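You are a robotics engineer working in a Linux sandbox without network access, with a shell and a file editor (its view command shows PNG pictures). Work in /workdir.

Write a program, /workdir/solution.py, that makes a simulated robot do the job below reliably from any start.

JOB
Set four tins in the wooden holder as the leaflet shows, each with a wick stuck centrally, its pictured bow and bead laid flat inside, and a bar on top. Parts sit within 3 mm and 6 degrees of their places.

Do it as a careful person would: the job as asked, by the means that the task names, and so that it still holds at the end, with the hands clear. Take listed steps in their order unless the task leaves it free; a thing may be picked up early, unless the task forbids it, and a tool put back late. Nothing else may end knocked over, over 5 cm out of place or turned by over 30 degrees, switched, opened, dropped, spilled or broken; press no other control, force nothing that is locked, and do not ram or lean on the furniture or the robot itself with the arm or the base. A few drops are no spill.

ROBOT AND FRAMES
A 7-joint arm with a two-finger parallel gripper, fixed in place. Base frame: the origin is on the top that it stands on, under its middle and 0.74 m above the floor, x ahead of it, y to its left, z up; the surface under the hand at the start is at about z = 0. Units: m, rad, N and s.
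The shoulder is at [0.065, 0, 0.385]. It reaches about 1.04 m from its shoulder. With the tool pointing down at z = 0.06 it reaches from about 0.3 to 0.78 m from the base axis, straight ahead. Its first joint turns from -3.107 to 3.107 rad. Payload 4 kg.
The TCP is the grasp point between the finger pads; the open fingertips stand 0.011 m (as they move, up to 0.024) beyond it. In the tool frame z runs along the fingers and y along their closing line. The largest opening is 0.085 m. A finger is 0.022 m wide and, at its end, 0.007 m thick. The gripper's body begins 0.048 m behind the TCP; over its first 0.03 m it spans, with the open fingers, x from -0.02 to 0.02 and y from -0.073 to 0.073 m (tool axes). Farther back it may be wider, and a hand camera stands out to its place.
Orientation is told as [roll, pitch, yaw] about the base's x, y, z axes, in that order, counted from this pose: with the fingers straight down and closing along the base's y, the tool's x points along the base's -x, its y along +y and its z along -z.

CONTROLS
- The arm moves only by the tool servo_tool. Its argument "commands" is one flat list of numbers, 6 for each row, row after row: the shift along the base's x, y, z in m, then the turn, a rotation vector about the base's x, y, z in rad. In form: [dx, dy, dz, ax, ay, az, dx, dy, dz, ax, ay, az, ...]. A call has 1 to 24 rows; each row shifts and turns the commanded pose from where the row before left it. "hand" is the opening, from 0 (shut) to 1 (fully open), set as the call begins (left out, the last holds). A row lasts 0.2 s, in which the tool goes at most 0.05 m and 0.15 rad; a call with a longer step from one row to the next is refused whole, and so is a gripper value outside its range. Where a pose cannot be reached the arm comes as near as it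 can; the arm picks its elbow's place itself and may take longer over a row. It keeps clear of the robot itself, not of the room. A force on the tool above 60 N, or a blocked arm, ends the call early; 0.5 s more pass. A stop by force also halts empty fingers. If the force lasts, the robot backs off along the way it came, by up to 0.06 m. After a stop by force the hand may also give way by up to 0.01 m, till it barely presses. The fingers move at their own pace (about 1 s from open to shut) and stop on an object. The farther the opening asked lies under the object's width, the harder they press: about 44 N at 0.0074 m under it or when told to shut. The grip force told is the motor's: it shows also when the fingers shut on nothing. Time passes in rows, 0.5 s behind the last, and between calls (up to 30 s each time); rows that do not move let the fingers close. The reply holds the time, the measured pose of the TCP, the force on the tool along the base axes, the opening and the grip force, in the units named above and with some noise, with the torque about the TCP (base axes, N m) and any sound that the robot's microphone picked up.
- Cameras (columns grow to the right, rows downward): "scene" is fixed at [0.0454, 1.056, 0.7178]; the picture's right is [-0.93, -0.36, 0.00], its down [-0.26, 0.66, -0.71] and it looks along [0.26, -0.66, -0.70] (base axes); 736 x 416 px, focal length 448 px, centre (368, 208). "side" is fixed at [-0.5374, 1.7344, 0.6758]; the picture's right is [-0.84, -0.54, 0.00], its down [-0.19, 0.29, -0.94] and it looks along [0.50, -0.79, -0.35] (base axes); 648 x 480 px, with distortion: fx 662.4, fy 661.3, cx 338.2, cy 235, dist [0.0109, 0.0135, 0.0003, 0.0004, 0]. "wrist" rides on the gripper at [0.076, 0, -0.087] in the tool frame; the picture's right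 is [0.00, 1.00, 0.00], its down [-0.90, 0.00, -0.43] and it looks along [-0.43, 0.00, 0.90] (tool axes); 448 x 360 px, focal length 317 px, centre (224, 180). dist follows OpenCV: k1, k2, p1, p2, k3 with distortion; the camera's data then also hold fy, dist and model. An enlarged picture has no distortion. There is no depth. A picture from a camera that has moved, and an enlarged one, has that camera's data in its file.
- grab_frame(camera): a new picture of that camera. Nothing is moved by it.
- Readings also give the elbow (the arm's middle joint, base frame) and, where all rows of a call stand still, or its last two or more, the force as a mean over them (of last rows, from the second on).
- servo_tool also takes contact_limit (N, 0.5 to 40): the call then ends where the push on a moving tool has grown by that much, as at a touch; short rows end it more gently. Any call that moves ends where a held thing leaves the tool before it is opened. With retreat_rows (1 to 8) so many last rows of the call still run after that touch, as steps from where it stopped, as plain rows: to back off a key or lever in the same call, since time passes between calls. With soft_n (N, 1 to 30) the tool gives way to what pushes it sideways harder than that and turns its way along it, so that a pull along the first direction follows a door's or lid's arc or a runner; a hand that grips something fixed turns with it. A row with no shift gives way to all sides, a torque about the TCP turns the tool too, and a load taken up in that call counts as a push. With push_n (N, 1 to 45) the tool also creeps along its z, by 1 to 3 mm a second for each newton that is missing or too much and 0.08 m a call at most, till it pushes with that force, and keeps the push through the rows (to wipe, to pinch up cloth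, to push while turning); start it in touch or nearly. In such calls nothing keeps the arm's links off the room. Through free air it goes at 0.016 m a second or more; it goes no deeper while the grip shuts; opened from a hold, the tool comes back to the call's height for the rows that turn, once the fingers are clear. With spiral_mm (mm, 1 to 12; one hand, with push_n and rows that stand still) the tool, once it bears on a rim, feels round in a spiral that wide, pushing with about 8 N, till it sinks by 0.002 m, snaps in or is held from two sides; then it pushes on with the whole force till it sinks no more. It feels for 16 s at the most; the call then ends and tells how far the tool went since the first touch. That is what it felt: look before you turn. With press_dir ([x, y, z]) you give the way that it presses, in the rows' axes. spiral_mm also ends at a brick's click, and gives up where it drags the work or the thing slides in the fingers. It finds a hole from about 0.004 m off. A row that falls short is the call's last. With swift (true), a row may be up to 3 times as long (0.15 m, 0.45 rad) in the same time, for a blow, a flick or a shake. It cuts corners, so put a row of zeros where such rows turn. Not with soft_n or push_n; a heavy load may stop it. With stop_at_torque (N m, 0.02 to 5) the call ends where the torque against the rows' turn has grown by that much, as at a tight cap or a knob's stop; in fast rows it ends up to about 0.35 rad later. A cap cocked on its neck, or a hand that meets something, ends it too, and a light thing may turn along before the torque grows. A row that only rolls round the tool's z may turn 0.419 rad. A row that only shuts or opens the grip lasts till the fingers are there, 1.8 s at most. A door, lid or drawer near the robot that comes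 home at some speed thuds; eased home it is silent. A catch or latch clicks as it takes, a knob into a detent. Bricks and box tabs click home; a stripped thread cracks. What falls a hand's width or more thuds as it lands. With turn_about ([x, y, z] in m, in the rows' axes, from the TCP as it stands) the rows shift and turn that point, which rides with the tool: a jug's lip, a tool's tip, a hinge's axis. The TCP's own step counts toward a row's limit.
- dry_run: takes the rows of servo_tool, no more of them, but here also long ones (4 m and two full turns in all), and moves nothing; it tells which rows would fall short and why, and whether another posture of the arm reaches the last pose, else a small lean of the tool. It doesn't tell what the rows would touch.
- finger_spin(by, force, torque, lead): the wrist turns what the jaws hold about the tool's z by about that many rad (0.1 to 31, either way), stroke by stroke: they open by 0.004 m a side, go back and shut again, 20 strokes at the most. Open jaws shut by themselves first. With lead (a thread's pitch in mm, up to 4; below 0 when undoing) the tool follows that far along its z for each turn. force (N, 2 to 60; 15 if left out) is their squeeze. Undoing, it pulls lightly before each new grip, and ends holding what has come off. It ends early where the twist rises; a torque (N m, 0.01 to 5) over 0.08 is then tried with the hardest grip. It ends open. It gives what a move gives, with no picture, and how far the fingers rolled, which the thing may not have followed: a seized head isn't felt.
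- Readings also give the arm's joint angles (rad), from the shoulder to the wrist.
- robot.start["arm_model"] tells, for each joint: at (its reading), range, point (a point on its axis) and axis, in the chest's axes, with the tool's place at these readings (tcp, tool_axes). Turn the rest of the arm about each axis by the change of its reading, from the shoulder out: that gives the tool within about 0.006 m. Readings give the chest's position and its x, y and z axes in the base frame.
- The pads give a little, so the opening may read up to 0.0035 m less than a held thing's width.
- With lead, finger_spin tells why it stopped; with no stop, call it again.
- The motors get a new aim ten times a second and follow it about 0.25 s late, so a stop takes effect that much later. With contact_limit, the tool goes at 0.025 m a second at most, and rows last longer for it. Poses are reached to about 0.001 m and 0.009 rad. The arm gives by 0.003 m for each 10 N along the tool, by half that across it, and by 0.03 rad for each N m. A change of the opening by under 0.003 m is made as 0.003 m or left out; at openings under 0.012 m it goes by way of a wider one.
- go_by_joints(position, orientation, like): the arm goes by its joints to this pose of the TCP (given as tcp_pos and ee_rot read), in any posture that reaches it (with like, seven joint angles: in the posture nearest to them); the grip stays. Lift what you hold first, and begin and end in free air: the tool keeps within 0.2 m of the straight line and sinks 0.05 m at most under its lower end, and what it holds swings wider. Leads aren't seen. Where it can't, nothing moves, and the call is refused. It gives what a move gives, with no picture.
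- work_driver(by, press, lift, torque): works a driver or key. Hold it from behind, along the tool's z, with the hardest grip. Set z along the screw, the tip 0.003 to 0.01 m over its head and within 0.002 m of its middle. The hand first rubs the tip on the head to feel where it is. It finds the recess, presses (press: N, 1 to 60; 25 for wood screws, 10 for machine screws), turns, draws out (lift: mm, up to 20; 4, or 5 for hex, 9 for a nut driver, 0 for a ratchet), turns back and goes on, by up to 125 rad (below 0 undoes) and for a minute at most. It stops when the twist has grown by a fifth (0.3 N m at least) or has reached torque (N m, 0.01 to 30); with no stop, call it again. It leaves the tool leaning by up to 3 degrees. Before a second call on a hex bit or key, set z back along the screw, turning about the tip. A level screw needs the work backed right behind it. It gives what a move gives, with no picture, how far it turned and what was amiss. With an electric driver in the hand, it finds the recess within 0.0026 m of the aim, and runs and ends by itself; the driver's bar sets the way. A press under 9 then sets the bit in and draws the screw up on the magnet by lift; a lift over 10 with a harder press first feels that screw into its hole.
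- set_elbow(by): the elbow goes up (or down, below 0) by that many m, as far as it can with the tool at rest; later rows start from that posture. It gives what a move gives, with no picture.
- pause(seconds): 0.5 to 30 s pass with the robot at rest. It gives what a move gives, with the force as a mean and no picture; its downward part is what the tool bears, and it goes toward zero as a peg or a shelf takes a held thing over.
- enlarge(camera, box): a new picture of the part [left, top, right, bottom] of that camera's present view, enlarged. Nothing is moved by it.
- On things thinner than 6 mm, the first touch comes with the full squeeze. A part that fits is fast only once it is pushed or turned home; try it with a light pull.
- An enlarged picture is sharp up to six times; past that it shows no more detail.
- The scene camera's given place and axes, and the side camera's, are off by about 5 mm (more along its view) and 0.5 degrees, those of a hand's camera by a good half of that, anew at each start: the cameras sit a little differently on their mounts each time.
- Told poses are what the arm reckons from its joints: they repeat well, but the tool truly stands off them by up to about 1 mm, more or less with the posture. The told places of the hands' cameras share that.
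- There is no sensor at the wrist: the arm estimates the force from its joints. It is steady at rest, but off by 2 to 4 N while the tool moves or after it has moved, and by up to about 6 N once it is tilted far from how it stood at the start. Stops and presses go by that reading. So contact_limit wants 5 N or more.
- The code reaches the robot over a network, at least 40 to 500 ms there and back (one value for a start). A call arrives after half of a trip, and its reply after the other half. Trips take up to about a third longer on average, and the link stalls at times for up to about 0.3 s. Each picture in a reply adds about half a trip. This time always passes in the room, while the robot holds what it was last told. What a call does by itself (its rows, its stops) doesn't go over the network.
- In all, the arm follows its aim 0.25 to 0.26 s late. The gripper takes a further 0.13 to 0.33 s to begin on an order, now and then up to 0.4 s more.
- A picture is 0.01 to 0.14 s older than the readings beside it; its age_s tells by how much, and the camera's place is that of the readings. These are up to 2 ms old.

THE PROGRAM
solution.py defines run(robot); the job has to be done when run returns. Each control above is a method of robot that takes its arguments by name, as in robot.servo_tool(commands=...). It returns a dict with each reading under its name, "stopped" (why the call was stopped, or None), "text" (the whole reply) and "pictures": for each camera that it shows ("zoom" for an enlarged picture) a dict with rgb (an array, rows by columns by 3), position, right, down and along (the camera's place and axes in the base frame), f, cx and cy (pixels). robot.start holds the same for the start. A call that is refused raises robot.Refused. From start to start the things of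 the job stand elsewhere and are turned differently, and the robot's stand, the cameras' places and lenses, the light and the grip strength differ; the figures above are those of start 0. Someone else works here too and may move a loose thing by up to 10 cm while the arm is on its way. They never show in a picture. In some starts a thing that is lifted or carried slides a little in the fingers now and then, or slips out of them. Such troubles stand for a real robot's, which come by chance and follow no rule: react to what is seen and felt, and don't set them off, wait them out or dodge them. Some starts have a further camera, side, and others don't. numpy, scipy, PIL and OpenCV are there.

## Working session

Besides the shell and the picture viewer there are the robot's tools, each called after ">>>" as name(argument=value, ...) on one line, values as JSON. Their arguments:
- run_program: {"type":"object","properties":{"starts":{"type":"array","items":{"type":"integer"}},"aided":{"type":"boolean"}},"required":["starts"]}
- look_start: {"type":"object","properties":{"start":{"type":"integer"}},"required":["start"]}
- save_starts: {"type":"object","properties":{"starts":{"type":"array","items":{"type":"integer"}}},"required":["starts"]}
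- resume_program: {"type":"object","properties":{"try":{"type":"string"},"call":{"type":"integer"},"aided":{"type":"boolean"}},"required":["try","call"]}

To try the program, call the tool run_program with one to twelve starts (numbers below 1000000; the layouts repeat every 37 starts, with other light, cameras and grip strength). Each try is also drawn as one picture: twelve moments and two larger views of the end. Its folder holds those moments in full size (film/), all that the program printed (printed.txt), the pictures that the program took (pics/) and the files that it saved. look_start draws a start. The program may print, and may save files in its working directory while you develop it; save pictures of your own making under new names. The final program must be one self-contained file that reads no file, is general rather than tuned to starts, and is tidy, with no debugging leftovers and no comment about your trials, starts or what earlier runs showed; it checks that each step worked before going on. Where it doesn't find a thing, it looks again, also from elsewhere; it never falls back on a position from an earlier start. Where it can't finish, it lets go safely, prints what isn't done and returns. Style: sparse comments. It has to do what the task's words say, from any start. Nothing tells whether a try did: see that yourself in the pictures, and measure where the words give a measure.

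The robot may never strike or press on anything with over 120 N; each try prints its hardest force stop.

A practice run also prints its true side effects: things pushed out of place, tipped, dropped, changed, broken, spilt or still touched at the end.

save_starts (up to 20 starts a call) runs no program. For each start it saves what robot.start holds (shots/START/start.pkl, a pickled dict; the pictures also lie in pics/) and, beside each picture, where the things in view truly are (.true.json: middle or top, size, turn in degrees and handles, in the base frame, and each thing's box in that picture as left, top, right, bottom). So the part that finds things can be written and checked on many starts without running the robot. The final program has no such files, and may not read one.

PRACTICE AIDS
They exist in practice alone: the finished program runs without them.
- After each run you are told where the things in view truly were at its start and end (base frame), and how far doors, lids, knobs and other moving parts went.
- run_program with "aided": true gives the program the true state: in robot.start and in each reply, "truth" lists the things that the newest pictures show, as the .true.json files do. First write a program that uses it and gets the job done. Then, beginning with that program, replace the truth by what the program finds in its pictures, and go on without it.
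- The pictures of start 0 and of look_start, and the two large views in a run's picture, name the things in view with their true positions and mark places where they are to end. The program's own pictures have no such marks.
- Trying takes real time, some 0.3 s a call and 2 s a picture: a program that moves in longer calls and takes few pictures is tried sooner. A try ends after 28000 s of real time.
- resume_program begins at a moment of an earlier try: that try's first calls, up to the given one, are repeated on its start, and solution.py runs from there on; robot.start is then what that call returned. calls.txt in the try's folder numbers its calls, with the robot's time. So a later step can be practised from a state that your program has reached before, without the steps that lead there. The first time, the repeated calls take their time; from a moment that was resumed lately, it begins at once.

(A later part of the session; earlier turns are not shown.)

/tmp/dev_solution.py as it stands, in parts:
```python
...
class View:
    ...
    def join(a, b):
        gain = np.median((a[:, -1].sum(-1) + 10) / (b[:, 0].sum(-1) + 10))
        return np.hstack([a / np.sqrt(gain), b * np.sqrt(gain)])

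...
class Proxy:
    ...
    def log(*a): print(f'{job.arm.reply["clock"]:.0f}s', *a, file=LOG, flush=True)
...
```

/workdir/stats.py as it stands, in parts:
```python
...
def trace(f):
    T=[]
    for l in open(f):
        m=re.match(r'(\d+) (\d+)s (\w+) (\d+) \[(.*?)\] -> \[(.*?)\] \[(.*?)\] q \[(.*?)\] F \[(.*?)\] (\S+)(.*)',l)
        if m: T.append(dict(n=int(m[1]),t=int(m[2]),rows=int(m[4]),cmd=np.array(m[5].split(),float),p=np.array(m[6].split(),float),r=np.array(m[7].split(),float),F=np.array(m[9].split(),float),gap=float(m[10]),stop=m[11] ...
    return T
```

```bash
cd /workdir; grep -E "wick|!!|STOCK" runs/101_start23/log.txt | tr -s ' ' | cut -c1-150 | grep -v INSPECT | head -60
```

```text
118s STOCK 139 
 wick [ 122.08 -230.08 0. ] yaw -0.1 ax [ 0. -0. 1.] sc 0.92 
 wick [163.9 -91.8 0. ] yaw -0.1 ax [0. 0.01 1. ] sc 0.84 
 wick [ -87.68 -280.97 5.3 ] yaw -0.1 ax [-0.01 0. 1. ] sc 0.83 
 wick [ -14.42 -118.34 11.12] yaw 91.0 ax [-0.02 1. -0.03] sc 0.51 
296s PLAN 0 wick [ 122.07 -230.08 0. ] yaw -0.1 ax [ 0. -0. 1.] sc 0.92 cost 0.0 direct True rights False lean [ 0. -0. 0.] twist 0.05 w 0.018
302s look #16 wick [ 122.02 -229.96 0.01] yaw -0.1 ax [0. 0.01 1. ] sc 0.98 d [-0.05 0.12] 0.0 
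!! wick 1: the arm was stopped: stopped in row 15: the held thing left the tool; the commanded pose is now the measured one
432s STOCK 302 
 wick [163.83 -91.69 0. ] yaw -0.1 ax [-0. 0. 1.] sc 0.93 
 wick [ -87.85 -280.71 5.3 ] yaw -0.1 ax [-0. -0. 1.] sc 0.76 
 wick [ -14.88 -115.35 6.84] yaw 89.6 ax [0. 0.95 0.31] sc 0.51 
 wick [-33.13 30.4 15.23] yaw 136.3 ax [-0.67 0.64 0.37] sc 0.50
432s PLAN None wick [-33.13 30.4 15.23] yaw 136.3 ax [-0.67 0.64 0.37] sc 0.50 cost 1.65 direct False rights False lean [ 0. -0. 0.] twist 1.04 w 0.01
453s PLAN None wick [-33.57 30.63 14.98] yaw 136.6 ax [-0.68 0.64 0.37] sc 0.53 cost 1.65 direct False rights False lean [ 0. -0. 0.] twist 1.05 w 0.0
460s look #19 wick [-33.07 30.68 14.98] yaw 136.4 ax [-0.67 0.64 0.37] sc 0.77 d [0.49 0.04] -0.1 
486s PLAN 0 wick [163.83 -91.69 0. ] yaw -0.1 ax [-0. 0. 1.] sc 0.93 cost 0.0 direct True rights False lean [ 0. -0. 0.] twist -0.09 w 0.018
492s look #22 wick [164.07 -92.03 0.01] yaw -0.1 ax [0. 0. 1.] sc 0.97 d [ 0.24 -0.34] 0.0 
505s look #24 wick [-47.35 43.86 43.02] yaw 45.3 ax [-0. -0. 1.] sc 0.97 d [0.01 0.57] 0.0 
510s look #26 wick [-47.38 43.56 7.99] yaw 45.3 ax [-0. -0. 1.] sc 0.96 d [0.39 0.68] 0.0 
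519s look #28 wick [-47.44 44.45 7.99] yaw 45.3 ax [ 0. -0.01 1. ] sc 0.98 d [0.52 0.56] 0.0 
524s look #30 wick [-48.61 43.82 8. ] yaw 45.3 ax [ 0. -0. 1.] sc 0.89 d [0.35 0.25] 0.0 
541s W withdraw 0 ('wick',)
541s PLAN 0 wick [-48.78 43.68 8. ] yaw -0.1 ax [0. 0. 1.] sc 0.99 cost 0.0 direct True rights False lean [ 0. -0. 0.] twist -0.03 w 0.018
546s look #34 wick [-48.47 43.56 8. ] yaw -0.1 ax [-0. 0. 1.] sc 0.91 d [ 0.31 -0.12] 0.0 
561s look #36 wick [-49.09 43.96 42.51] yaw 15.0 ax [-0. -0. 1.] sc 0.96 d [0.08 0.5 ] 0.0 
574s look #38 wick [-48.1 43.65 8. ] yaw 15.0 ax [-0. -0. 1.] sc 0.93 d [0.07 0.69] 0.0 
591s PLAN 1 wick [-223.4 6.52 7.5 ] yaw 29.9 ax [ 0.86 0.5 -0.12] sc 0.77 cost -0.5 direct False rights True lean [-24. 42. 0.] twist 2.38 w 0.016
601s PLAN 1 wick [-221.81 9.87 8.7 ] yaw 29.5 ax [ 0.86 0.49 -0.13] sc 0.93 cost -0.5 direct False rights True lean [-24. 43. 0.] twist 2.38 w 0.016
606s look #44 wick [-219.81 10.42 8.7 ] yaw 30.3 ax [ 0.86 0.5 -0.13] sc 0.96 d [2. 0.55] 0.7 
637s PLAN 1 wick [-220. -20. 0.] yaw -120.1 ax [0. 0. 1.] sc 0.96 cost 0.0 direct True rights False lean [ 0. -0. 0.] twist -0.09 w 0.018
642s look #45 wick [-220.18 -20.77 0.01] yaw -120.1 ax [-0. 0.01 1. ] sc 0.98 d [-0.18 -0.77] 0.0 
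656s look #47 wick [43.89 43.1 42.72] yaw -119.7 ax [-0. 0. 1.] sc 0.96 d [0.39 0.22] 0.0 
663s look #49 wick [44.05 43.84 8. ] yaw -119.7 ax [-0. 0. 1.] sc 0.92 d [0.35 0.26] 0.0 
681s PLAN 2 wick [ -87.85 -280.71 5.3 ] yaw -0.1 ax [-0. -0. 1.] sc 0.76 cost 0.67 direct False rights False lean [-5. 19. 0.] twist -0.64 w 0.018
687s look #53 wick [ -88.12 -281.38 5.31] yaw -0.1 ax [ 0. -0. 1.] sc 0.97 d [-0.27 -0.67] 0.0 
710s PLAN 2 wick [-180. -120. 0.] yaw 89.9 ax [0. 0. 1.] sc 0.97 cost 0.0 direct True rights False lean [ 0. -0. 0.] twist -0.01 w 0.018
713s look #54 wick [-179.26 -119.41 0.01] yaw 89.9 ax [-0. 0. 1.] sc 0.97 d [0.74 0.59] 0.0 
724s look #56 wick [ 43.29 -42.91 42.82] yaw 89.9 ax [-0. 0.01 1. ] sc 0.97 d [-0.12 -0.38] 0.0 
731s look #58 wick [ 44.13 -42.11 8. ] yaw 89.9 ax [-0. 0. 1.] sc 0.89 d [-0.09 -0.08] 0.0 
748s PLAN 3 wick [ -14.88 -115.35 6.84] yaw 89.6 ax [0. 0.95 0.31] sc 0.51 cost 1.5 direct False rights False lean [ 0. -0. 0.] twist 0.37 w 0.014
!! wick 4: a wick is not where it was
832s STOCK 523 
 wick [ -14.68 -117.24 9.09] yaw 90.1 ax [-0. 1. 0.04] sc 0.49 
867s PLAN 3 wick [ -14.68 -117.24 9.09] yaw 90.1 ax [-0. 1. 0.04] sc 0.49 cost 2.15 direct False rights False lean [-15. -0. 0.] twist 0.32 w 0.014
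!! wick 4: a wick is not where it was
1007s STOCK 647 
!! wick 4: no wick was found
1136s STOCK 753 
!! wick 4: no wick was found
1284s STOCK 864 
!! wick 4: no wick was found
1448s STOCK 979 
!! wick 4: no wick was found
1585s STOCK 1093 
!! wick 4: no wick was found
1745s STOCK 1200 
!! wick 4: no wick was found
1895s STOCK 1304 
!! wick 4: no wick was found
```

```bash
cd /workdir; sed -n 1,30p stats.py | cut -c1-220; cat exp/stick.py | cut -c1-200 | head -40
```

```text
import re,glob,numpy as np,collections,sys
np.set_printoptions(suppress=True,precision=2,linewidth=200)
def parse(l):
    P={}
    for m in re.finditer(r'\| (\w+) \[\s*(\S+)\s+(\S+?)\s*\] (\S+) m(\S+) s(\S+)( t\d+)?',l):
        P[m[1]]=np.array([float(m[2]),float(m[3]),float(m[4]),float(m[5]),int(m[7][2:]) if m[7] else -1])
    return P
def events(runs):
    for f in sorted(sum([glob.glob(f'runs/{r}_start*/log.txt') for r in runs],[])):
        last={};acts=[]
        for l in open(f):
            m=re.search(r'PLAN (\S+) (\w+)',l)
            if m: acts.append(m[2] if m[1]!='None' else 'park')
            m=re.search(r' W (\w+)',l)
            if m: acts.append(m[1])
            if 'lifts' in l: acts.append('L'+l.split()[-1][0])
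            if l.startswith('!!'): acts.append('!!')
            m=re.search(r'INSPECT #\d+ (\d)',l)
            if m:
                P=parse(l);k=int(m[1]); yield f.split('/')[1],l.split()[0],k,acts,last.get(k,{}),P; last[k]=P;acts=[]
def trace(f):
    T=[]
    for l in open(f):
        m=re.match(r'(\d+) (\d+)s (\w+) (\d+) \[(.*?)\] -> \[(.*?)\] \[(.*?)\] q \[(.*?)\] F \[(.*?)\] (\S+)(.*)',l)
        if m: T.append(dict(n=int(m[1]),t=int(m[2]),rows=int(m[4]),cmd=np.array(m[5].split(),float),p=np.array(m[6].split(),float),r=np.array(m[7].split(),float),F=np.array(m[9].split(),float),gap=float(m[10]),stop=m[11]
    return T
def experiment(job,log):
    arm=job.arm
    def test(tin,tag):
        low=arm.pose
        arm.shift(0.011*UP,0.004)
        view=[job.close_up(tin.middle,0.042)]
        raised,left=(fit_tin(view,replace(tin,foot=tin.foot+by),(0.002,0.001)) for by in (arm.pose.p-low.p,0.0))
        log('TEST',tag,raised.score>left.score,round(raised.score,2),round(left.score,2),'drift',(arm.pose.p-low.p)*1000)
        return raised.score>left.score
    for k in range(4):
        job.take(job.loose('wick',k),k)
        wick,tin=job.held,job.done['tin'][k]
        foot,_=job.carry_over(k,0.035)
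        job.update(tin,job.look_at(tin))
        goal=job.line_up(at_height(tin.foot,foot[2]),None,0.003)
        job.approach(goal,-UP,0.004); job.feel(-0.01*UP); goal=Pose(at_height(goal.p,arm.pose.p[2]),goal.axes)
        arm.shift(0.003*UP)
        for d in (0.001,0.002,0.0035,0.005,0.007,0.009,0.002,0.002):
            job.approach(goal,-UP,0.003); f=arm.force[2]
            arm.shift(-(0.003+d)*UP,0.001); arm.rest(12)
            log('depth',d,'F',round(arm.force[2]-f,1),arm.force,'z',round((arm.pose.p[2]-goal.p[2])*1000,1))
            arm.shift(max(d,0)*UP,0.001)
            test(tin,d)
        job.feel(goal.p-0.001*UP-arm.pose.p)
        job.let_go(0.014); wick.placed=True; wick.foot=foot; job.done['wick'][k]=wick
```

```bash
cd /workdir; cat > presses.py <<'E'
from stats import *
rows=[]
for f in sorted(sum([glob.glob(f'runs/{r}_start*/log.txt') for r in sys.argv[1:]],[])):
    try: T=trace(f.replace('log','trace'))
    except Exception: continue
    L=[(int(l.split('s')[0]),'True' in l,'0.004' in l) for l in open(f) if ' lifts ' in l]
    for i,x in enumerate(T):
        if x['rows']==12 and not x['cmd'].any() and abs(T[i-1]['cmd'][2]+2)<0.01:
            nxt=[l for l in L if 0<l[0]-x['t']<(40 if x['gap']<0.0015 else 15)]
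            if not nxt: continue
            top=x['gap']<0.0015
            pre=T[i-2]; up=T[i+1]
            rows.append((top,nxt[0][1],x['F'][2]-pre['F'][2],x['F'][2],*(x['F'][:2]-pre['F'][:2]),*(x['p']-pre['p']),np.hypot(*(up['p']-x['p'])[:2]),np.hypot(*x['r'][:2]),np.hypot(*(x['r']-pre['r'])[:2]),f[5:-8],x['t']))
for top in (False,True):
    for ok in (True,False):
        R=[r for r in rows if r[0]==top and r[1]==ok]
        if not R: continue
        A=np.array([r[2:12] for r in R],float); A=np.column_stack([A[:,:2],np.hypot(A[:,2],A[:,3]),np.hypot(A[:,4],A[:,5]),A[:,6:]])
        print('top' if top else 'grip',ok,len(R),'dFz Fz dFxy dxy dz upxy tilt dtilt\n  med',np.median(A,0),'\n  p10',np.percentile(A,10,0),'\n  p90',np.percentile(A,90,0))
        if top:
            for r,a in zip(R,A): print('    ',r[-2],r[-1],a)
E
python presses.py 07? 08? 09? 101
```

```text
grip True 45 dFz Fz dFxy dxy dz upxy tilt dtilt
  med [4.   5.   1.   0.14 0.   0.   4.   1.  ] 
  p10 [ 3.   3.   0.4  0.1 -0.1  0.   2.   0. ] 
  p90 [5.   6.6  1.41 0.28 0.   0.   7.28 2.24]
grip False 20 dFz Fz dFxy dxy dz upxy tilt dtilt
  med [4.   5.   1.   0.22 0.   0.   4.74 1.5 ] 
  p10 [ 3.   4.   0.   0.1 -0.1  0.   1.8  0. ] 
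  p90 [4.1  6.1  2.   0.36 0.2  0.   6.46 2.83]
top True 51 dFz Fz dFxy dxy dz upxy tilt dtilt
  med [ 3.    4.    1.    0.41 -0.1   0.    3.61  2.  ] 
  p10 [ 2.   3.   0.   0.2 -0.4  0.   2.   0. ] 
  p90 [4.   6.   1.41 0.8  0.1  0.32 6.4  3.  ]
     095_start1 533 [ 3.    3.    1.    0.36 -0.1   0.    5.39  0.  ]
     095_start1 2728 [ 3.    3.    1.    0.54 -0.3   0.    2.    2.  ]
     095_start14 742 [3.   4.   0.   0.41 0.1  0.28 8.06 2.83]
     095_start18 424 [2.   4.   1.   0.41 0.1  0.   3.16 0.  ]
     095_start18 706 [ 3.    4.    1.    0.28 -0.1   0.1   5.83  1.  ]
     101_start20 2659 [ 4.    6.    1.    0.45 -0.5   0.    1.    2.  ]
     101_start20 3002 [ 3.    4.    1.41  0.54 -0.1   0.    2.    2.  ]
     101_start20 3148 [ 2.    5.    1.41  0.22 -0.2   0.    5.    2.  ]
     101_start20 3338 [3.   2.   1.41 0.28 0.1  0.   7.   1.  ]
     101_start20 3546 [ 3.    3.    1.    0.81 -0.1   0.    5.    1.  ]
     101_start20 3728 [2.   4.   1.   1.39 0.   0.   7.62 2.24]
     101_start20 3948 [4.   4.   1.41 0.22 0.   0.   2.24 1.  ]
     101_start20 4075 [ 3.    4.    1.41  0.5  -0.4   0.    2.    0.  ]
     101_start20 4245 [ 3.    3.    1.    0.8  -0.3   0.    6.4   2.24]
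     101_start21 835 [ 5.    6.    2.24  0.58 -0.1   0.32  3.61  2.  ]
     101_start21 1645 [ 2.    5.    0.    0.28 -0.4   0.    3.61  2.24]
     101_start21 1931 [3.   4.   1.   0.54 0.2  0.   5.   0.  ]
     101_start21 2562 [4.   5.   1.41 0.72 0.   0.   2.83 2.  ]
     101_start21 3825 [ 3.    4.    1.41  0.5  -0.4   0.    3.    1.  ]
     101_start21 4053 [ 2.    4.    1.    0.14 -0.2   0.    2.    0.  ]
     101_start21 4259 [ 4.    5.    0.    0.36 -0.4   0.2   2.    0.  ]
     101_start21 4327 [ 2.    4.    1.41  0.36 -0.3   0.    2.    1.  ]
     101_start21 4558 [2.   5.   0.   0.94 0.2  0.   3.61 0.  ]
     101_start21 4694 [ 3.   5.   1.   0.2 -0.3  0.   2.   0. ]
     101_start22 552 [ 3.   5.   0.   0.2 -0.3  0.   3.   0. ]
     101_start22 807 [ 4.    4.    0.    0.42 -0.1   0.    5.66  2.83]
     101_start22 1231 [ 3.    6.    2.24  0.22 -0.1   0.    4.47  0.  ]
     101_start22 1540 [ 2.    3.    0.    0.42 -0.3   0.    2.24  0.  ]
     101_start24 670 [3.   5.   0.   0.32 0.1  0.   4.47 2.  ]
     101_start24 1063 [ 4.    6.    1.    0.4  -0.2   0.    2.    3.61]
     101_start24 1396 [3.   7.   1.41 0.1  0.2  0.   0.   2.  ]
     101_start24 1544 [2.   4.   1.   0.36 0.   0.   5.83 2.  ]
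     101_start24 1697 [3.   7.   0.   1.04 0.   0.1  2.   0.  ]
     101_start24 2097 [2.   3.   1.   0.1  0.1  0.   3.61 2.24]
     101_start24 2813 [ 2.    3.    1.    0.71 -0.5   0.    5.39  2.24]
     101_start24 2886 [ 3.    8.    0.    0.32 -0.2   0.5   3.    1.  ]
     101_start24 4396 [2.   6.   2.   0.2  0.2  0.32 5.   2.  ]
     101_start25 610 [ 3.    5.    1.    0.41 -0.1   0.    3.61  2.24]
     101_start25 1034 [ 3.    5.    0.    0.22 -0.3   0.    5.    2.  ]
     101_start25 1459 [ 3.    5.    0.    0.28 -0.4   0.58  2.83  2.83]
     101_start25 1733 [ 3.    4.    0.    0.5  -0.1   0.41  7.07  3.16]
     101_start25 2527 [ 5.    5.    1.    0.22 -0.2   0.5   3.    2.24]
     101_start25 2770 [ 2.    2.    1.    0.45 -0.2   0.    3.16  0.  ]
     101_start25 2926 [4.   4.   1.   0.57 0.2  0.   7.28 3.61]
     101_start25 3021 [ 2.    3.    1.    0.41 -0.2   0.    5.39  2.24]
     101_start25 3564 [2.   2.   0.   0.42 0.1  0.   2.83 2.  ]
     101_start25 3889 [2.   4.   1.   0.82 0.1  0.   4.   0.  ]
     101_start25 4115 [ 5.    5.    1.41  0.36 -0.3   0.5   5.39  3.  ]
     101_start25 4179 [ 3.    4.    1.41  0.32 -0.1   0.    3.    0.  ]
     101_start25 4254 [3.   5.   1.   0.5  0.1  0.28 3.   7.07]
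     101_start25 4316 [ 4.    4.    0.    0.14 -0.3   0.    2.83  4.  ]
top False 40 dFz Fz dFxy dxy dz upxy tilt dtilt
  med [ 3.    4.    1.    0.34 -0.2   0.    4.    2.  ] 
  p10 [ 2.    3.    0.    0.14 -0.41  0.    2.24  0.  ] 
  p90 [4.   6.   1.   0.67 0.01 0.03 5.89 2.85]
     095_start14 443 [ 2.    4.    0.    0.32 -0.2   0.    6.4   2.  ]
     095_start14 566 [ 4.    6.    1.    0.2  -0.1   0.    4.    2.24]
     101_start20 633 [ 2.    3.    0.    0.64 -0.1   0.    5.39  0.  ]
     101_start20 680 [ 4.    4.    0.    0.32 -0.3   0.    1.    2.  ]
     101_start20 3095 [ 3.    4.    0.    0.2  -0.3   0.    4.47  2.  ]
     101_start20 4029 [3.  4.  0.  0.6 0.3 0.  4.  1. ]
     101_start21 1594 [3.   5.   1.   0.14 0.   0.   5.   1.  ]
     101_start21 1883 [ 3.    5.    1.    0.42 -0.2   0.    5.    2.83]
     101_start21 2207 [ 3.    3.    0.    0.1  -0.1   0.    3.61  2.83]
     101_start21 2266 [ 4.    4.    0.    0.28 -0.1   0.    3.61  0.  ]
     101_start21 4645 [3.   2.   0.   0.45 0.   0.   4.47 0.  ]
     101_start22 724 [ 3.    5.    1.    1.   -0.2   0.    5.83  1.41]
     101_start22 764 [ 4.    6.    2.24  0.2  -0.1   0.6   2.83  0.  ]
     101_start24 618 [ 3.    5.    0.    0.41 -0.5   0.    3.61  2.24]
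     101_start24 804 [3.   6.   1.   0.1  0.1  0.   4.47 2.83]
     101_start24 1655 [ 2.    4.    1.    0.41 -0.4   0.    2.83  2.  ]
     101_start24 2709 [3.   6.   1.   0.54 0.   0.   3.   1.  ]
     101_start24 2755 [ 2.    5.    1.    0.28 -0.7   0.54  4.47  2.24]
     101_start24 3243 [ 2.    4.    0.    0.45 -0.1   0.    4.    0.  ]
     101_start24 3297 [ 2.    4.    1.    0.32 -0.2   0.    5.    0.  ]
     101_start24 3557 [3.   5.   1.   0.3  0.1  0.   3.61 0.  ]
     101_start24 3620 [ 2.    4.    1.    0.14 -0.2   0.    2.83  2.  ]
     101_start24 3774 [3.   6.   0.   0.22 0.   0.3  2.24 4.47]
     101_start24 3831 [ 2.    4.    0.    0.63 -0.2   0.    0.    2.83]
     101_start24 4026 [ 2.    5.    0.    0.71 -0.4   0.    6.4   1.41]
     101_start24 4072 [ 2.    6.    1.41  0.41 -0.7   0.    3.    2.  ]
     101_start24 4197 [3.   5.   1.   0.22 0.   0.   3.   2.24]
     101_start24 4259 [ 1.    4.    0.    1.03 -0.3   0.45  4.47  2.  ]
     101_start25 1102 [3.   4.   1.   0.72 0.1  0.   5.83 3.  ]
     101_start25 1143 [ 3.    5.    1.    0.67 -0.3   0.    7.28  0.  ]
     101_start25 1182 [ 3.    4.    0.    0.22 -0.1   0.    5.83  1.  ]
     101_start25 1223 [ 2.    3.    1.41  0.14 -0.1   0.    3.61  3.  ]
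     101_start25 1587 [ 2.    2.    1.    0.36 -0.2   0.    4.    0.  ]
     101_start25 1634 [4.   4.   0.   0.5  0.   0.   2.24 2.83]
     101_start25 1674 [ 2.    4.    1.    0.2  -0.5   0.    2.83  2.  ]
     101_start25 1804 [ 3.    3.    0.    0.32 -0.1   0.   11.4   2.  ]
     101_start25 2834 [ 3.   4.   1.   0.5 -0.2  0.   0.   2. ]
     101_start25 2879 [ 3.    3.    1.    0.5  -0.2   0.    4.47  4.  ]
     101_start25 3508 [ 3.    4.    1.    0.41 -0.3   0.    5.39  0.  ]
     101_start25 4386 [ 3.    4.    1.    0.28 -0.4   0.    4.12  2.  ]
```

```bash
cd /workdir; for f in $(grep -l "TEST" runs/0[0-6]*/log.txt); do echo $f; grep -E "TEST|depth" $f | awk '/depth/{printf "d%s F%s ",$3*1000,$5} /TEST/{printf "%s | ",$4}' | cut -c1-700; echo; done | head -24; for f in w2 w3 w4 w5 bond; do echo "== $f"; grep -E "log\(|for " exp/$f.py | cut -c1-150 | head -6; done
```

```text
runs/025_start2/log.txt
d-0.5 F0.9 False | d0.5 F-1.3 False | d1.5 F3.5 True | False | False | False | True | d-0.5 F2.0 False | d0.5 F1.0 True | False | False | False | False | 

runs/026_start2/log.txt
d1 F-1.1 True | d2 F3.4 True | d3.5 F8.6 True | d5 F11.9 True | d7 F13.8 True | d9 F16.6 True | d2 F1.4 True | d2 F2.9 True | d1 F5.0 True | d2 F4.8 True | d3.5 F9.8 True | d5 F8.8 True | d7 F16.1 True | d9 F17.2 True | d2 F3.6 True | d2 F4.0 True | d1 F4.0 True | d2 F3.6 True | d3.5 F7.6 True | d5 F12.0 True | d7 F15.1 False | d9 F18.0 True | d2 F2.3 True | d2 F4.4 True | d1 F3.4 True | d2 F3.4 False | d3.5 F6.0 True | d5 F10.9 True | d7 F16.8 False | d9 F16.2 True | d2 F2.2 True | d2 F4.4 True | 

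== w2
        return ' '.join(f"{t['name'].split()[-1]}{np.round(f.into(np.array(t['centre']))*1000,1)}z{t['centre'][2]*1000:.0f}t{t['tilt']}" for t in sort
            s=tr(cur[0]); log('   W',np.round(np.sum(rows,0)[:3]*1000,1),'z',round(arm.pose.p[2]*1000,1),'gap',arm.gap,'Fz',arm.force[2],bool(r),s if 
    for side, lean in itertools.product(all_round(), (L, -L, 18, -18, 26, -26)):
    for g in (0.02,0.021,0.022,0.0235,0.011,0.0155,0.014,0.017):
        arm.open_to(g); arm.rest(1); log('ask',g,arm.gap)
        for e in STEPS:
== w3
    for k in range(4):
        out+=[f"{k}{t['name'].split()[-1]}{np.round(f.into(np.array(t['centre']))*1000).astype(int)}t{t['tilt']}" for t in sorted(T,key=lambda t:t['na
            s=truths(job,kinds=kinds); log('   W',np.round(np.sum(rows,0)[:3]*1000,1),'at',np.round(job.holder.into(arm.pose.p)*1000),'z',round(arm.po
            log('   W',np.round(np.sum(rows,0)[:3]*1000,1),'at',f.into(arm.pose.p)*1000,'z',round(arm.pose.p[2]*1000,1),'gap',arm.gap,'Fz',arm.force[2
    for k in range(4):
== w4
    for w in steps:
GRIPS['bead']=lambda b,w:[replace(g,squeeze=0.0122) for g in _bg(b,w)]
    for k in range(4):
        for i in range(3):
                way=unit(job.holder.yaw); g=min((g for g in GRIPS['bead'](b,job.world) if g.direct and within_reach(g.pose)),key=lambda g:-g.pose.axes
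                job.arm.shift(0.06*UP,0.01); log('  W regrip',job.arm.gap)
== w5
        for i in range(5):
        arm.rest(2); log(' W ask',round(gap*1000,1),S,arm.gap,txt if gap>.013 else '')
    for sq,w in ((0.011,0.001),(0.011,0.003),(0.0122,0.001),(0.0122,0.003),(0.0122,0.002),(0.011,0.0)):
== bond
    for off in (-0.006,-0.003,0.0,0.006,0.0):
    log('HEIGHTS',*out)
        arm.shift(-mm/1000*UP,0.001); arm.rest(rows); log('press',mm,'dF',arm.force-F0,'dz',round((arm.pose.p[2]-z0)*1000,2))
        for i in range(8):
        log('SHEAR',*out)
    for mm,sign in ((8,1),(1.5,-1),(8,-1),(1.5,1)):
```

```bash
cd /workdir; python - <<'E'
from stats import *
out=[]
for f in sorted(glob.glob('runs/0[2-7]*_start*/log.txt')):
    L=[(int(l.split('s')[0]),'True' in l) for l in open(f) if ' lifts ' in l]
    if not any(not b for a,b in L): continue
    try: T=trace(f.replace('log','trace'))
    except Exception: T=[]
    P=[(x['t'],-T[i-1]['cmd'][2],x['F'][2]) for i,x in enumerate(T) if x['rows']==12 and not x['cmd'].any() and T[i-1]['cmd'][2]<0]
    s='';last=-99
    for t,b in L:
        p=[q for q in P if 0<t-q[0]<14]
        s+=(' ' if t-last>40 else '>')+(f'{p[-1][1]:.0f}' if p else '')+'FT'[b]; last=t
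    s=' '.join(w for w in s.split() if 'F' in w)
    out.append(f[5:8]+':'+f[14:-8]+' '+s)
print(' | '.join(out)[:3500])
E
cat exp/bond.py | cut -c1-180; grep -hE "SHEAR|HEIGHTS|press " runs/0*/log.txt | grep -v " W " | cut -c1-260 | head -12
```

```text
022:0 F>T | 022:2 F>F F>F | 022:5 F>F | 023:0 F>T F>T | 024:2 F>F | 024:5 F>F | 038:4 2F>2T | 042:4 F>T>T>T | 043:3 2F>2T | 070:10 2F>2T>F | 070:3 2F>2F>2T | 077:12 2F 2F>2F>3T | 077:13 2F>2T | 077:15 2F>2T | 077:17 2F>2T
def experiment(job,log):
    global WICK_OUT
    arm=job.arm; k=2; X=unit(job.holder.yaw)
    job.world.palette.holder=job.holder
    job.take(job.loose('wick',k),k); job.carry_over(k,0.035); part=job.held; tin=job.done['tin'][k]
    job.sight(k); base=job.line_up(job.aim('wick',k)+0.002*X); out=[]
    for off in (-0.006,-0.003,0.0,0.006,0.0):
        job.close_in(base.moved(off*X+0.003*UP)); job.feel(-0.009*UP); out.append(f'{off*1000:.0f}:{arm.pose.p[2]*1000:.2f}'); arm.shift(0.004*UP)
    log('HEIGHTS',*out)
    def press(mm,rows=12):
        F0=arm.force.copy(); z0=arm.pose.p[2]
        arm.shift(-mm/1000*UP,0.001); arm.rest(rows); log('press',mm,'dF',arm.force-F0,'dz',round((arm.pose.p[2]-z0)*1000,2))
        if mm>2: arm.shift((mm-1.5)/1000*UP,0.001)
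    def shear(sign):
        top=arm.pose; job.release(0.006); job.sight(k); rel=(job.foot-tin.foot)@X*1000
        low=top.moved((0.008+0.004+tip_reach(0.0023)-top.p[2])*UP)
        job.approach(low,-UP,0.0); arm.open_to(0.0); arm.rest(2)
        way=sign*X; p0=arm.pose.p; F0=arm.force.copy(); out=[]
        def t(): return (job.refit(tin,[job.close_up(tin.middle,0.038)]).foot-job.world.pocket(k))@X*1000
        out.append(f'rel{rel:.1f} tin{t():.1f}')
        for i in range(8):
            arm.shift(0.001*way); arm.rest(2); out.append(f'{(arm.pose.p-p0)@X*1000:.1f}/{t():.1f}/{(arm.force-F0)@X:.0f}')
        log('SHEAR',*out)
        arm.shift(-0.008*way+(arm.pose.p-p0)-0.001*way,0.001); arm.open_to(0.008); arm.rest(2)
        top=Pose(at_height(arm.pose.p,top.p[2]),top.axes)
        job.approach(top,-UP,0.0); arm.open_to(0.0); arm.rest(2); job.sight(k)
        job.held=part; s=job.look_at(replace(job.in_hand(),foot=at_height(job.in_hand().foot,0.008))); job.foot=s.foot
    WICK_OUT=-0.002
    job.foot=job.touch_down(k)
    for mm,sign in ((8,1),(1.5,-1),(8,-1),(1.5,1)):
        press(mm); r=job.lifts_tin(k)
        if not r: job.feel(-0.012*UP); continue
        shear(sign)
327s   press 13 [-2.  -2.4 16.3] 63.7
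342s   press 17 [-2.9 -1.9 22.4] 63.6
363s   press 21 [-2.3 -0.2 26.6] 56.1
348s   press 13 [-1.3 -1.4 17.6] 64.2
363s   press 17 [-2.6 -2.6 23.4] 63.5
384s   press 21 [-4.  -1.6 28.1] 58.8
437s   press 13 [-4.  -1.7 16.6] 65.0
454s   press 17 [-4.8  0.3 21.7] 64.2
473s   press 21 [-4.9 -1.5 26.5] 61.5
650s   press 13 [-3.  -1.  15.1] 63.6
667s   press 17 [-7.6 -0.6 17.7] 63.8
689s   press 21 [-4.3 -2.8 23. ] 54.4
```

```bash
cd /workdir; wc -l src/*.py; cat src/a_head.py; cat src/b_hand.py
```

```text
   113 src/a_head.py
   233 src/b_hand.py
   181 src/c_view.py
   659 src/d_find.py
   221 src/e_world.py
   192 src/f_grips.py
  1240 src/g_job.py
     9 src/z_run.py
  2848 total
"""Sets four candle tins in their holder, each with a wick, a bow, a bead and a bar."""
import itertools
from collections import Counter
from dataclasses import dataclass, field, replace
from functools import cached_property, partial

import cv2
import numpy as np
from scipy import ndimage
from scipy.optimize import least_squares
from scipy.spatial import cKDTree
from scipy.spatial.transform import Rotation

UP = np.array([0.0, 0.0, 1.0])

# Sizes in metres. The holder's x runs from a label to its pocket, its y along the bars.
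HOLDER_LOW, HOLDER_HIGH, HOLDER_TOP = np.array([-0.099, -0.0885]), np.array([0.0885, 0.0885]), 0.014
POCKETS = np.array([[-0.046, 0.043], [0.046, 0.043], [0.046, -0.043], [-0.046, -0.043]])
POCKET_R, POCKET_FLOOR = 0.026, 0.006
LABELS, LABEL_HALF = POCKETS + [-0.041, 0.0], np.array([0.0076, 0.024])
DISCS, SYMBOLS = LABELS + [0.0, -0.0134], LABELS + [0.0, 0.0091]
TIN_R, TIN_FOOT_R, TIN_H, TIN_FLOOR, FLOOR_R = 0.029, 0.023, 0.026, 0.002, 0.0221
WICK_H, TAB_R, STEM_R = 0.054, 0.0075, 0.00115
BAR_HALF, BAR_H = np.array([0.038, 0.007]), 0.011
BEAD_R, BEAD_MID, BEAD_H, BORE_R = 0.0074, 0.007, 0.014, 0.0009
BOW_HALF, BOW_H = np.array([0.0065, 0.0115]), 0.008


class Trouble(Exception):
    """A step did not work out."""


def unit(angle):
    return np.array([np.cos(angle), np.sin(angle), 0.0])


def normal(v):
    return v / (np.linalg.norm(v, axis=-1, keepdims=True) + 1e-12)


def wrap(angle):
    return (angle + np.pi) % (2 * np.pi) - np.pi


def heading(v):
    return np.arctan2(v[1], v[0])


def turn(rotvec):
    return Rotation.from_rotvec(rotvec).as_matrix()


def at_height(p, z):
    return np.array([p[0], p[1], z])


def apart(a, b):
    return float(np.hypot(a[0] - b[0], a[1] - b[1]))


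def all_round(count=24):
    return np.arange(count) * 2 * np.pi / count


def ring(radius, z, n=36):
    a = all_round(n)
    return np.column_stack([radius * np.cos(a), radius * np.sin(a), np.full(n, z)])


def corners(low, high):
    return np.array(list(itertools.product(*zip(low, high))), float)


def lattice(low, high, step):
    axes = [np.linspace(a, b, int(np.ceil((b - a) / step)) + 1) for a, b in zip(low, high)]
    return np.stack(np.meshgrid(*axes), -1).reshape(-1, len(axes))


@dataclass
class Frame:
    """A place and a heading on the bench."""
    origin: np.ndarray
    yaw: float = 0.0

    def out(self, local, z=0.0):
        local = np.asarray(local, float)
        return (at_height(self.origin, z) + local[..., :1] * unit(self.yaw)
                + local[..., 1:2] * unit(self.yaw + np.pi / 2))

    def into(self, points):
        d = np.asarray(points)[..., :2] - self.origin[:2]
        return np.stack([d @ unit(self.yaw)[:2], d @ unit(self.yaw + np.pi / 2)[:2]], -1)


class Grid:
    """A square raster about the origin of a frame; columns follow its x and rows its y."""

    def __init__(self, frame, half, step):
        self.frame, self.step, self.mid = frame, step, int(round(half / step))
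        axis = np.arange(-self.mid, self.mid + 1) * step
        self.local = np.stack(np.meshgrid(axis, axis), -1)
        self.shape = self.local.shape[:2]

    def points(self, z):
        return self.frame.out(self.local, z)

    def place(self, col, row, z=0.0):
        return self.frame.out((np.array([col, row]) - self.mid) * self.step, z)

    def cell(self, points):
        return self.frame.into(points) / self.step + self.mid


# ---------------------------------------------------------------- the hand and the arm

CAMERA_AT, CAMERA_TILT = np.array([0.076, 0.0, -0.0857]), 0.445
CAMERA_AXES = np.array([[0, 1, 0], [-np.cos(CAMERA_TILT), 0, -np.sin(CAMERA_TILT)],
                        [-np.sin(CAMERA_TILT), 0, np.cos(CAMERA_TILT)]])
SHOULDER, WRIST_TO_TCP, WRIST_R = np.array([0.06, 0.0, 0.385]), 0.3095, 0.065
FULL_GAP, PAD_HALF = 0.085, 0.011


@dataclass
class Pose:
    """The TCP and the tool's axes (columns: camera side, closing line, fingers)."""
    p: np.ndarray
    axes: np.ndarray

    def out(self, local):
        return self.p + np.asarray(local) @ self.axes.T

    def into(self, points):
        return (np.asarray(points) - self.p) @ self.axes

    def moved(self, shift):
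        return Pose(self.p + shift, self.axes)

    def above(self, z):
        return self.moved(max(0.0, z - self.p[2]) * UP)

    def backed(self, distance):
        return self.moved(-distance * self.axes[:, 2])

    @property
    def wrist(self):
        return self.p - WRIST_TO_TCP * self.axes[:, 2] - SHOULDER

    @property
    def tilt(self):
        axis = np.cross(UP, -self.axes[:, 2])
        return axis / max(np.linalg.norm(axis), 1e-9) * np.arccos(np.clip(-self.axes[2, 2], -1, 1))

    @property
    def twist(self):
        """How far the camera is turned from pointing away from the robot."""
        return wrap(heading(turn(-self.tilt) @ self.axes[:, 0]) - heading(self.wrist))


def tool_axes(side, lean=0.0, toward=0.0):
    """The camera to the heading `side`, the top of the hand leaning to the heading `toward`."""
    upright = np.column_stack([unit(side), unit(side - np.pi / 2), -UP])
    return turn(lean * np.cross(UP, unit(toward))) @ upright


def tip_reach(gap):
    """How far the fingertips stand beyond the TCP."""
    return np.sqrt(0.0575 ** 2 - (gap / 2 - 0.0055) ** 2) - 0.033


def finger_boxes(gap):
    tip, y = tip_reach(gap), gap / 2
    one = [((-PAD_HALF, y, tip - 0.04), (PAD_HALF, y + 0.0075, tip)),
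           ((-0.008, y, tip - 0.03), (0.008, y + 0.0135, tip - 0.008)),
           ((-0.0195, 0.9 * y, tip - 0.06), (0.0195, y + 0.03, tip - 0.032))]
    other = [((low[0], -high[1], low[2]), (high[0], -low[1], high[2])) for low, high in one]
    return one + other


def body_boxes(gap):
    half = 0.058 + 0.18 * gap
    return [((-0.022, -half, -0.085), (0.022, half, -0.045)),
            ((-0.046, -0.046, -0.35), (0.046, 0.046, -0.07)),
            ((0.03, -0.025, -0.125), (0.105, 0.025, -0.068)),
            ((0.03, -0.047, -0.21), (0.085, 0.047, -0.15)),
            ((-0.065, -0.025, -0.135), (-0.03, 0.025, -0.078))]


def lowest(pose, boxes):
    return min(pose.out(corners(low, high))[:, 2].min() for low, high in boxes)


def camera_pose(target, distance, side, slant):
    """The pose from which the camera looks at a target; with slant 0 it looks straight down."""
    axes = tool_axes(side, CAMERA_TILT + slant, side + np.pi)
    return Pose(target - axes @ (distance * CAMERA_AXES[2] + CAMERA_AT), axes)


def arm_slopes(pose):
    """How far the upper arm and the forearm lean from upright, with the elbow up."""
    upper, fore, span = 0.4207, 0.3144, np.linalg.norm(pose.wrist)
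    at_shoulder, at_wrist = (np.arccos(np.clip((a ** 2 + span ** 2 - b ** 2) / (2 * a * span), -1, 1))
                             for a, b in ((upper, fore), (fore, upper)))
    return np.arccos(pose.wrist[2] / span) + np.array([-at_shoulder, at_wrist])


def wrist_bend(pose):
    """The fingers' direction along the forearm, below it and beside it."""
    slope, out = arm_slopes(pose)[1], unit(heading(pose.wrist))
    forearm, beside = np.sin(slope) * out + np.cos(slope) * UP, np.cross(UP, out)
    return np.array([forearm, np.cross(beside, forearm), beside]) @ pose.axes[:, 2]


def within_reach(pose):
    wrist = pose.wrist
    return (np.linalg.norm(wrist) < 0.725 and np.hypot(*wrist[:2]) > 0.252 and abs(pose.twist) < 2.75
            and wrist_bend(pose)[0] > np.cos(1.95))


def sweep(start, twist, goal, steps=1):
    """Poses from start to goal that go round the robot and spare the last joint its stop, so many to a row."""
    a, b = start.wrist, goal.wrist
    swing = wrap(heading(b) - heading(a))
    size = max(np.linalg.norm(goal.p - start.p) / 0.035, np.linalg.norm(b - a) / 0.04, abs(swing) / 0.1,
               np.hypot(goal.twist - twist + swing, np.linalg.norm(goal.tilt - start.tilt)) / 0.12)
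    poses = []
    for s in np.linspace(0, 1, steps * (int(size) + 1) + 1)[1:]:
        bearing = heading(a) + s * swing
        axes = turn(start.tilt + s * (goal.tilt - start.tilt)) @ tool_axes(bearing + twist + s * (goal.twist - twist))
        out = (1 - s) * np.hypot(*a[:2]) + s * np.hypot(*b[:2])
        p = SHOULDER + out * unit(bearing) + WRIST_TO_TCP * axes[:, 2]
        poses.append(Pose(at_height(p, start.p[2] + s * (goal.p[2] - start.p[2])), axes))
    return poses


def line(start, goal, step=0.03):
    spin = Rotation.from_matrix(goal.axes @ start.axes.T).as_rotvec()
    n = int(max(np.linalg.norm(goal.p - start.p) / step, np.linalg.norm(spin) / 0.12)) + 1
    return [Pose(start.p + (goal.p - start.p) * k / n, turn(spin * k / n) @ start.axes) for k in range(1, n + 1)]


def rows_of(start, poses):
    rows = []
    for a, b in zip([start] + poses, poses):
        for c in line(a, b, 0.048):
            rows.append([*(c.p - a.p), *Rotation.from_matrix(c.axes @ a.axes.T).as_rotvec()])
            a = c
    return rows


class Arm:
    def __init__(self, robot):
        self.robot, self.level = robot, 0.0
        self.note(robot.start)

    def note(self, reply):
        self.reply, self.gap = reply, reply["finger_gap"]
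        axes = Rotation.from_euler("xyz", reply["ee_rot"]).as_matrix() @ np.diag([-1.0, 1.0, -1.0])
        self.pose = Pose(np.array(reply["tcp_pos"]) - self.level * UP, axes)
        self.force = np.array(reply["wrist_force"], float)
        return reply["stopped"]

    @property
    def twist(self):
        q = self.reply["joint angles"]
        wound = q[6] + q[4] * np.cos(q[5])
        return wound + wrap(self.pose.twist - wound)

    def send(self, rows, **options):
        """Runs the rows, as far as the arm can follow them; tells why they were stopped, or None."""
        for batch in (np.array(rows[k:k + 24], float) for k in range(0, len(rows), 24)):
            goal = self.pose.p + batch[:, :3].sum(0)
            stopped = self.note(self.robot.servo_tool(commands=batch.ravel().tolist(), **options))
            if stopped or np.linalg.norm(goal - self.pose.p) > 0.02:
                return stopped
        return None

    def at(self, goal, distance, angle):
        return np.linalg.norm(self.pose.p - goal.p) < distance and np.linalg.norm(self.pose.axes - goal.axes) < 1.41 * angle

    def follow(self, poses, **options):
        return self.send(rows_of(self.pose, poses) + [[0.0] * 6], **options)

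    def shift(self, by, step=0.02, **options):
        n = int(np.linalg.norm(by) / step) + 1
        return self.send([[*(np.asarray(by) / n), 0.0, 0.0, 0.0]] * n, **options)

    def rest(self, rows=2):
        return self.send([[0.0] * 6] * rows)

    def open_to(self, gap):
        return self.send([[0.0] * 6], hand=float(np.clip(gap / FULL_GAP, 0, 1)))

    def settle(self, goal):
        """Works off what is left between the TCP and its goal."""
        for _ in range(3):
            miss = goal.p - self.pose.p
            if np.linalg.norm(miss) < 0.0007:
                break
            stopped = self.shift(0.5 * miss)
            if stopped:
                return stopped
        return None

    def glide(self, goal, way):
        """Creeps up to a goal along a level way: the joints stick and jump, least so when they go on slowly."""
        by = (goal.p - self.pose.p) @ way
        for _ in range(8):
            stopped = by > 0 and self.shift(by * way, 0.00012)
            if stopped or (goal.p - self.pose.p) @ way < 0.00033:
                return stopped
            by = 0.0002
        return None

    def wound(self, roll=1.3):
        """Whether the upper arm or the forearm has rolled over, so that joints come near their stops."""
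        q = self.reply["joint angles"]
        return q[1] < 0 or abs(q[2]) > roll or abs(q[4]) > 1.9

    def unwind(self):
        """Rolls the arm back into its plain posture; the tool swings out a little and returns to its pose."""
        (upper, fore), (along, below, _) = arm_slopes(self.pose), wrist_bend(self.pose)
        like = [heading(self.pose.wrist), upper, 0.0, fore - upper, 0.0, np.arctan2(below, along), wrap(self.twist)]
        try:
            return self.note(self.robot.go_by_joints(position=list(self.reply["tcp_pos"]), orientation=list(self.reply["ee_rot"]),
                                                     like=[float(x) for x in like]))
        except self.robot.Refused:
            return None

    def raise_elbow(self):
        aside = (np.array(self.reply["elbow"]) - SHOULDER) @ unit(heading(self.pose.wrist) + np.pi / 2)
        if abs(aside) > 0.1:
            try:
                self.note(self.robot.set_elbow(by=0.1))
            except self.robot.Refused:
                pass

    def can_follow(self, poses):
        keep = sorted(set(np.linspace(0, len(poses) - 1, 12).round().astype(int)))
        poses = [self.pose] + [poses[k] for k in keep]
        rows = [[*(b.p - a.p), *Rotation.from_matrix(b.axes @ a.axes.T).as_rotvec()] for a, b in zip(poses, poses[1:])]
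        try:
            return "fall short" not in self.robot.dry_run(commands=[float(x) for row in rows for x in row])["text"]
        except self.robot.Refused:
            return False
```

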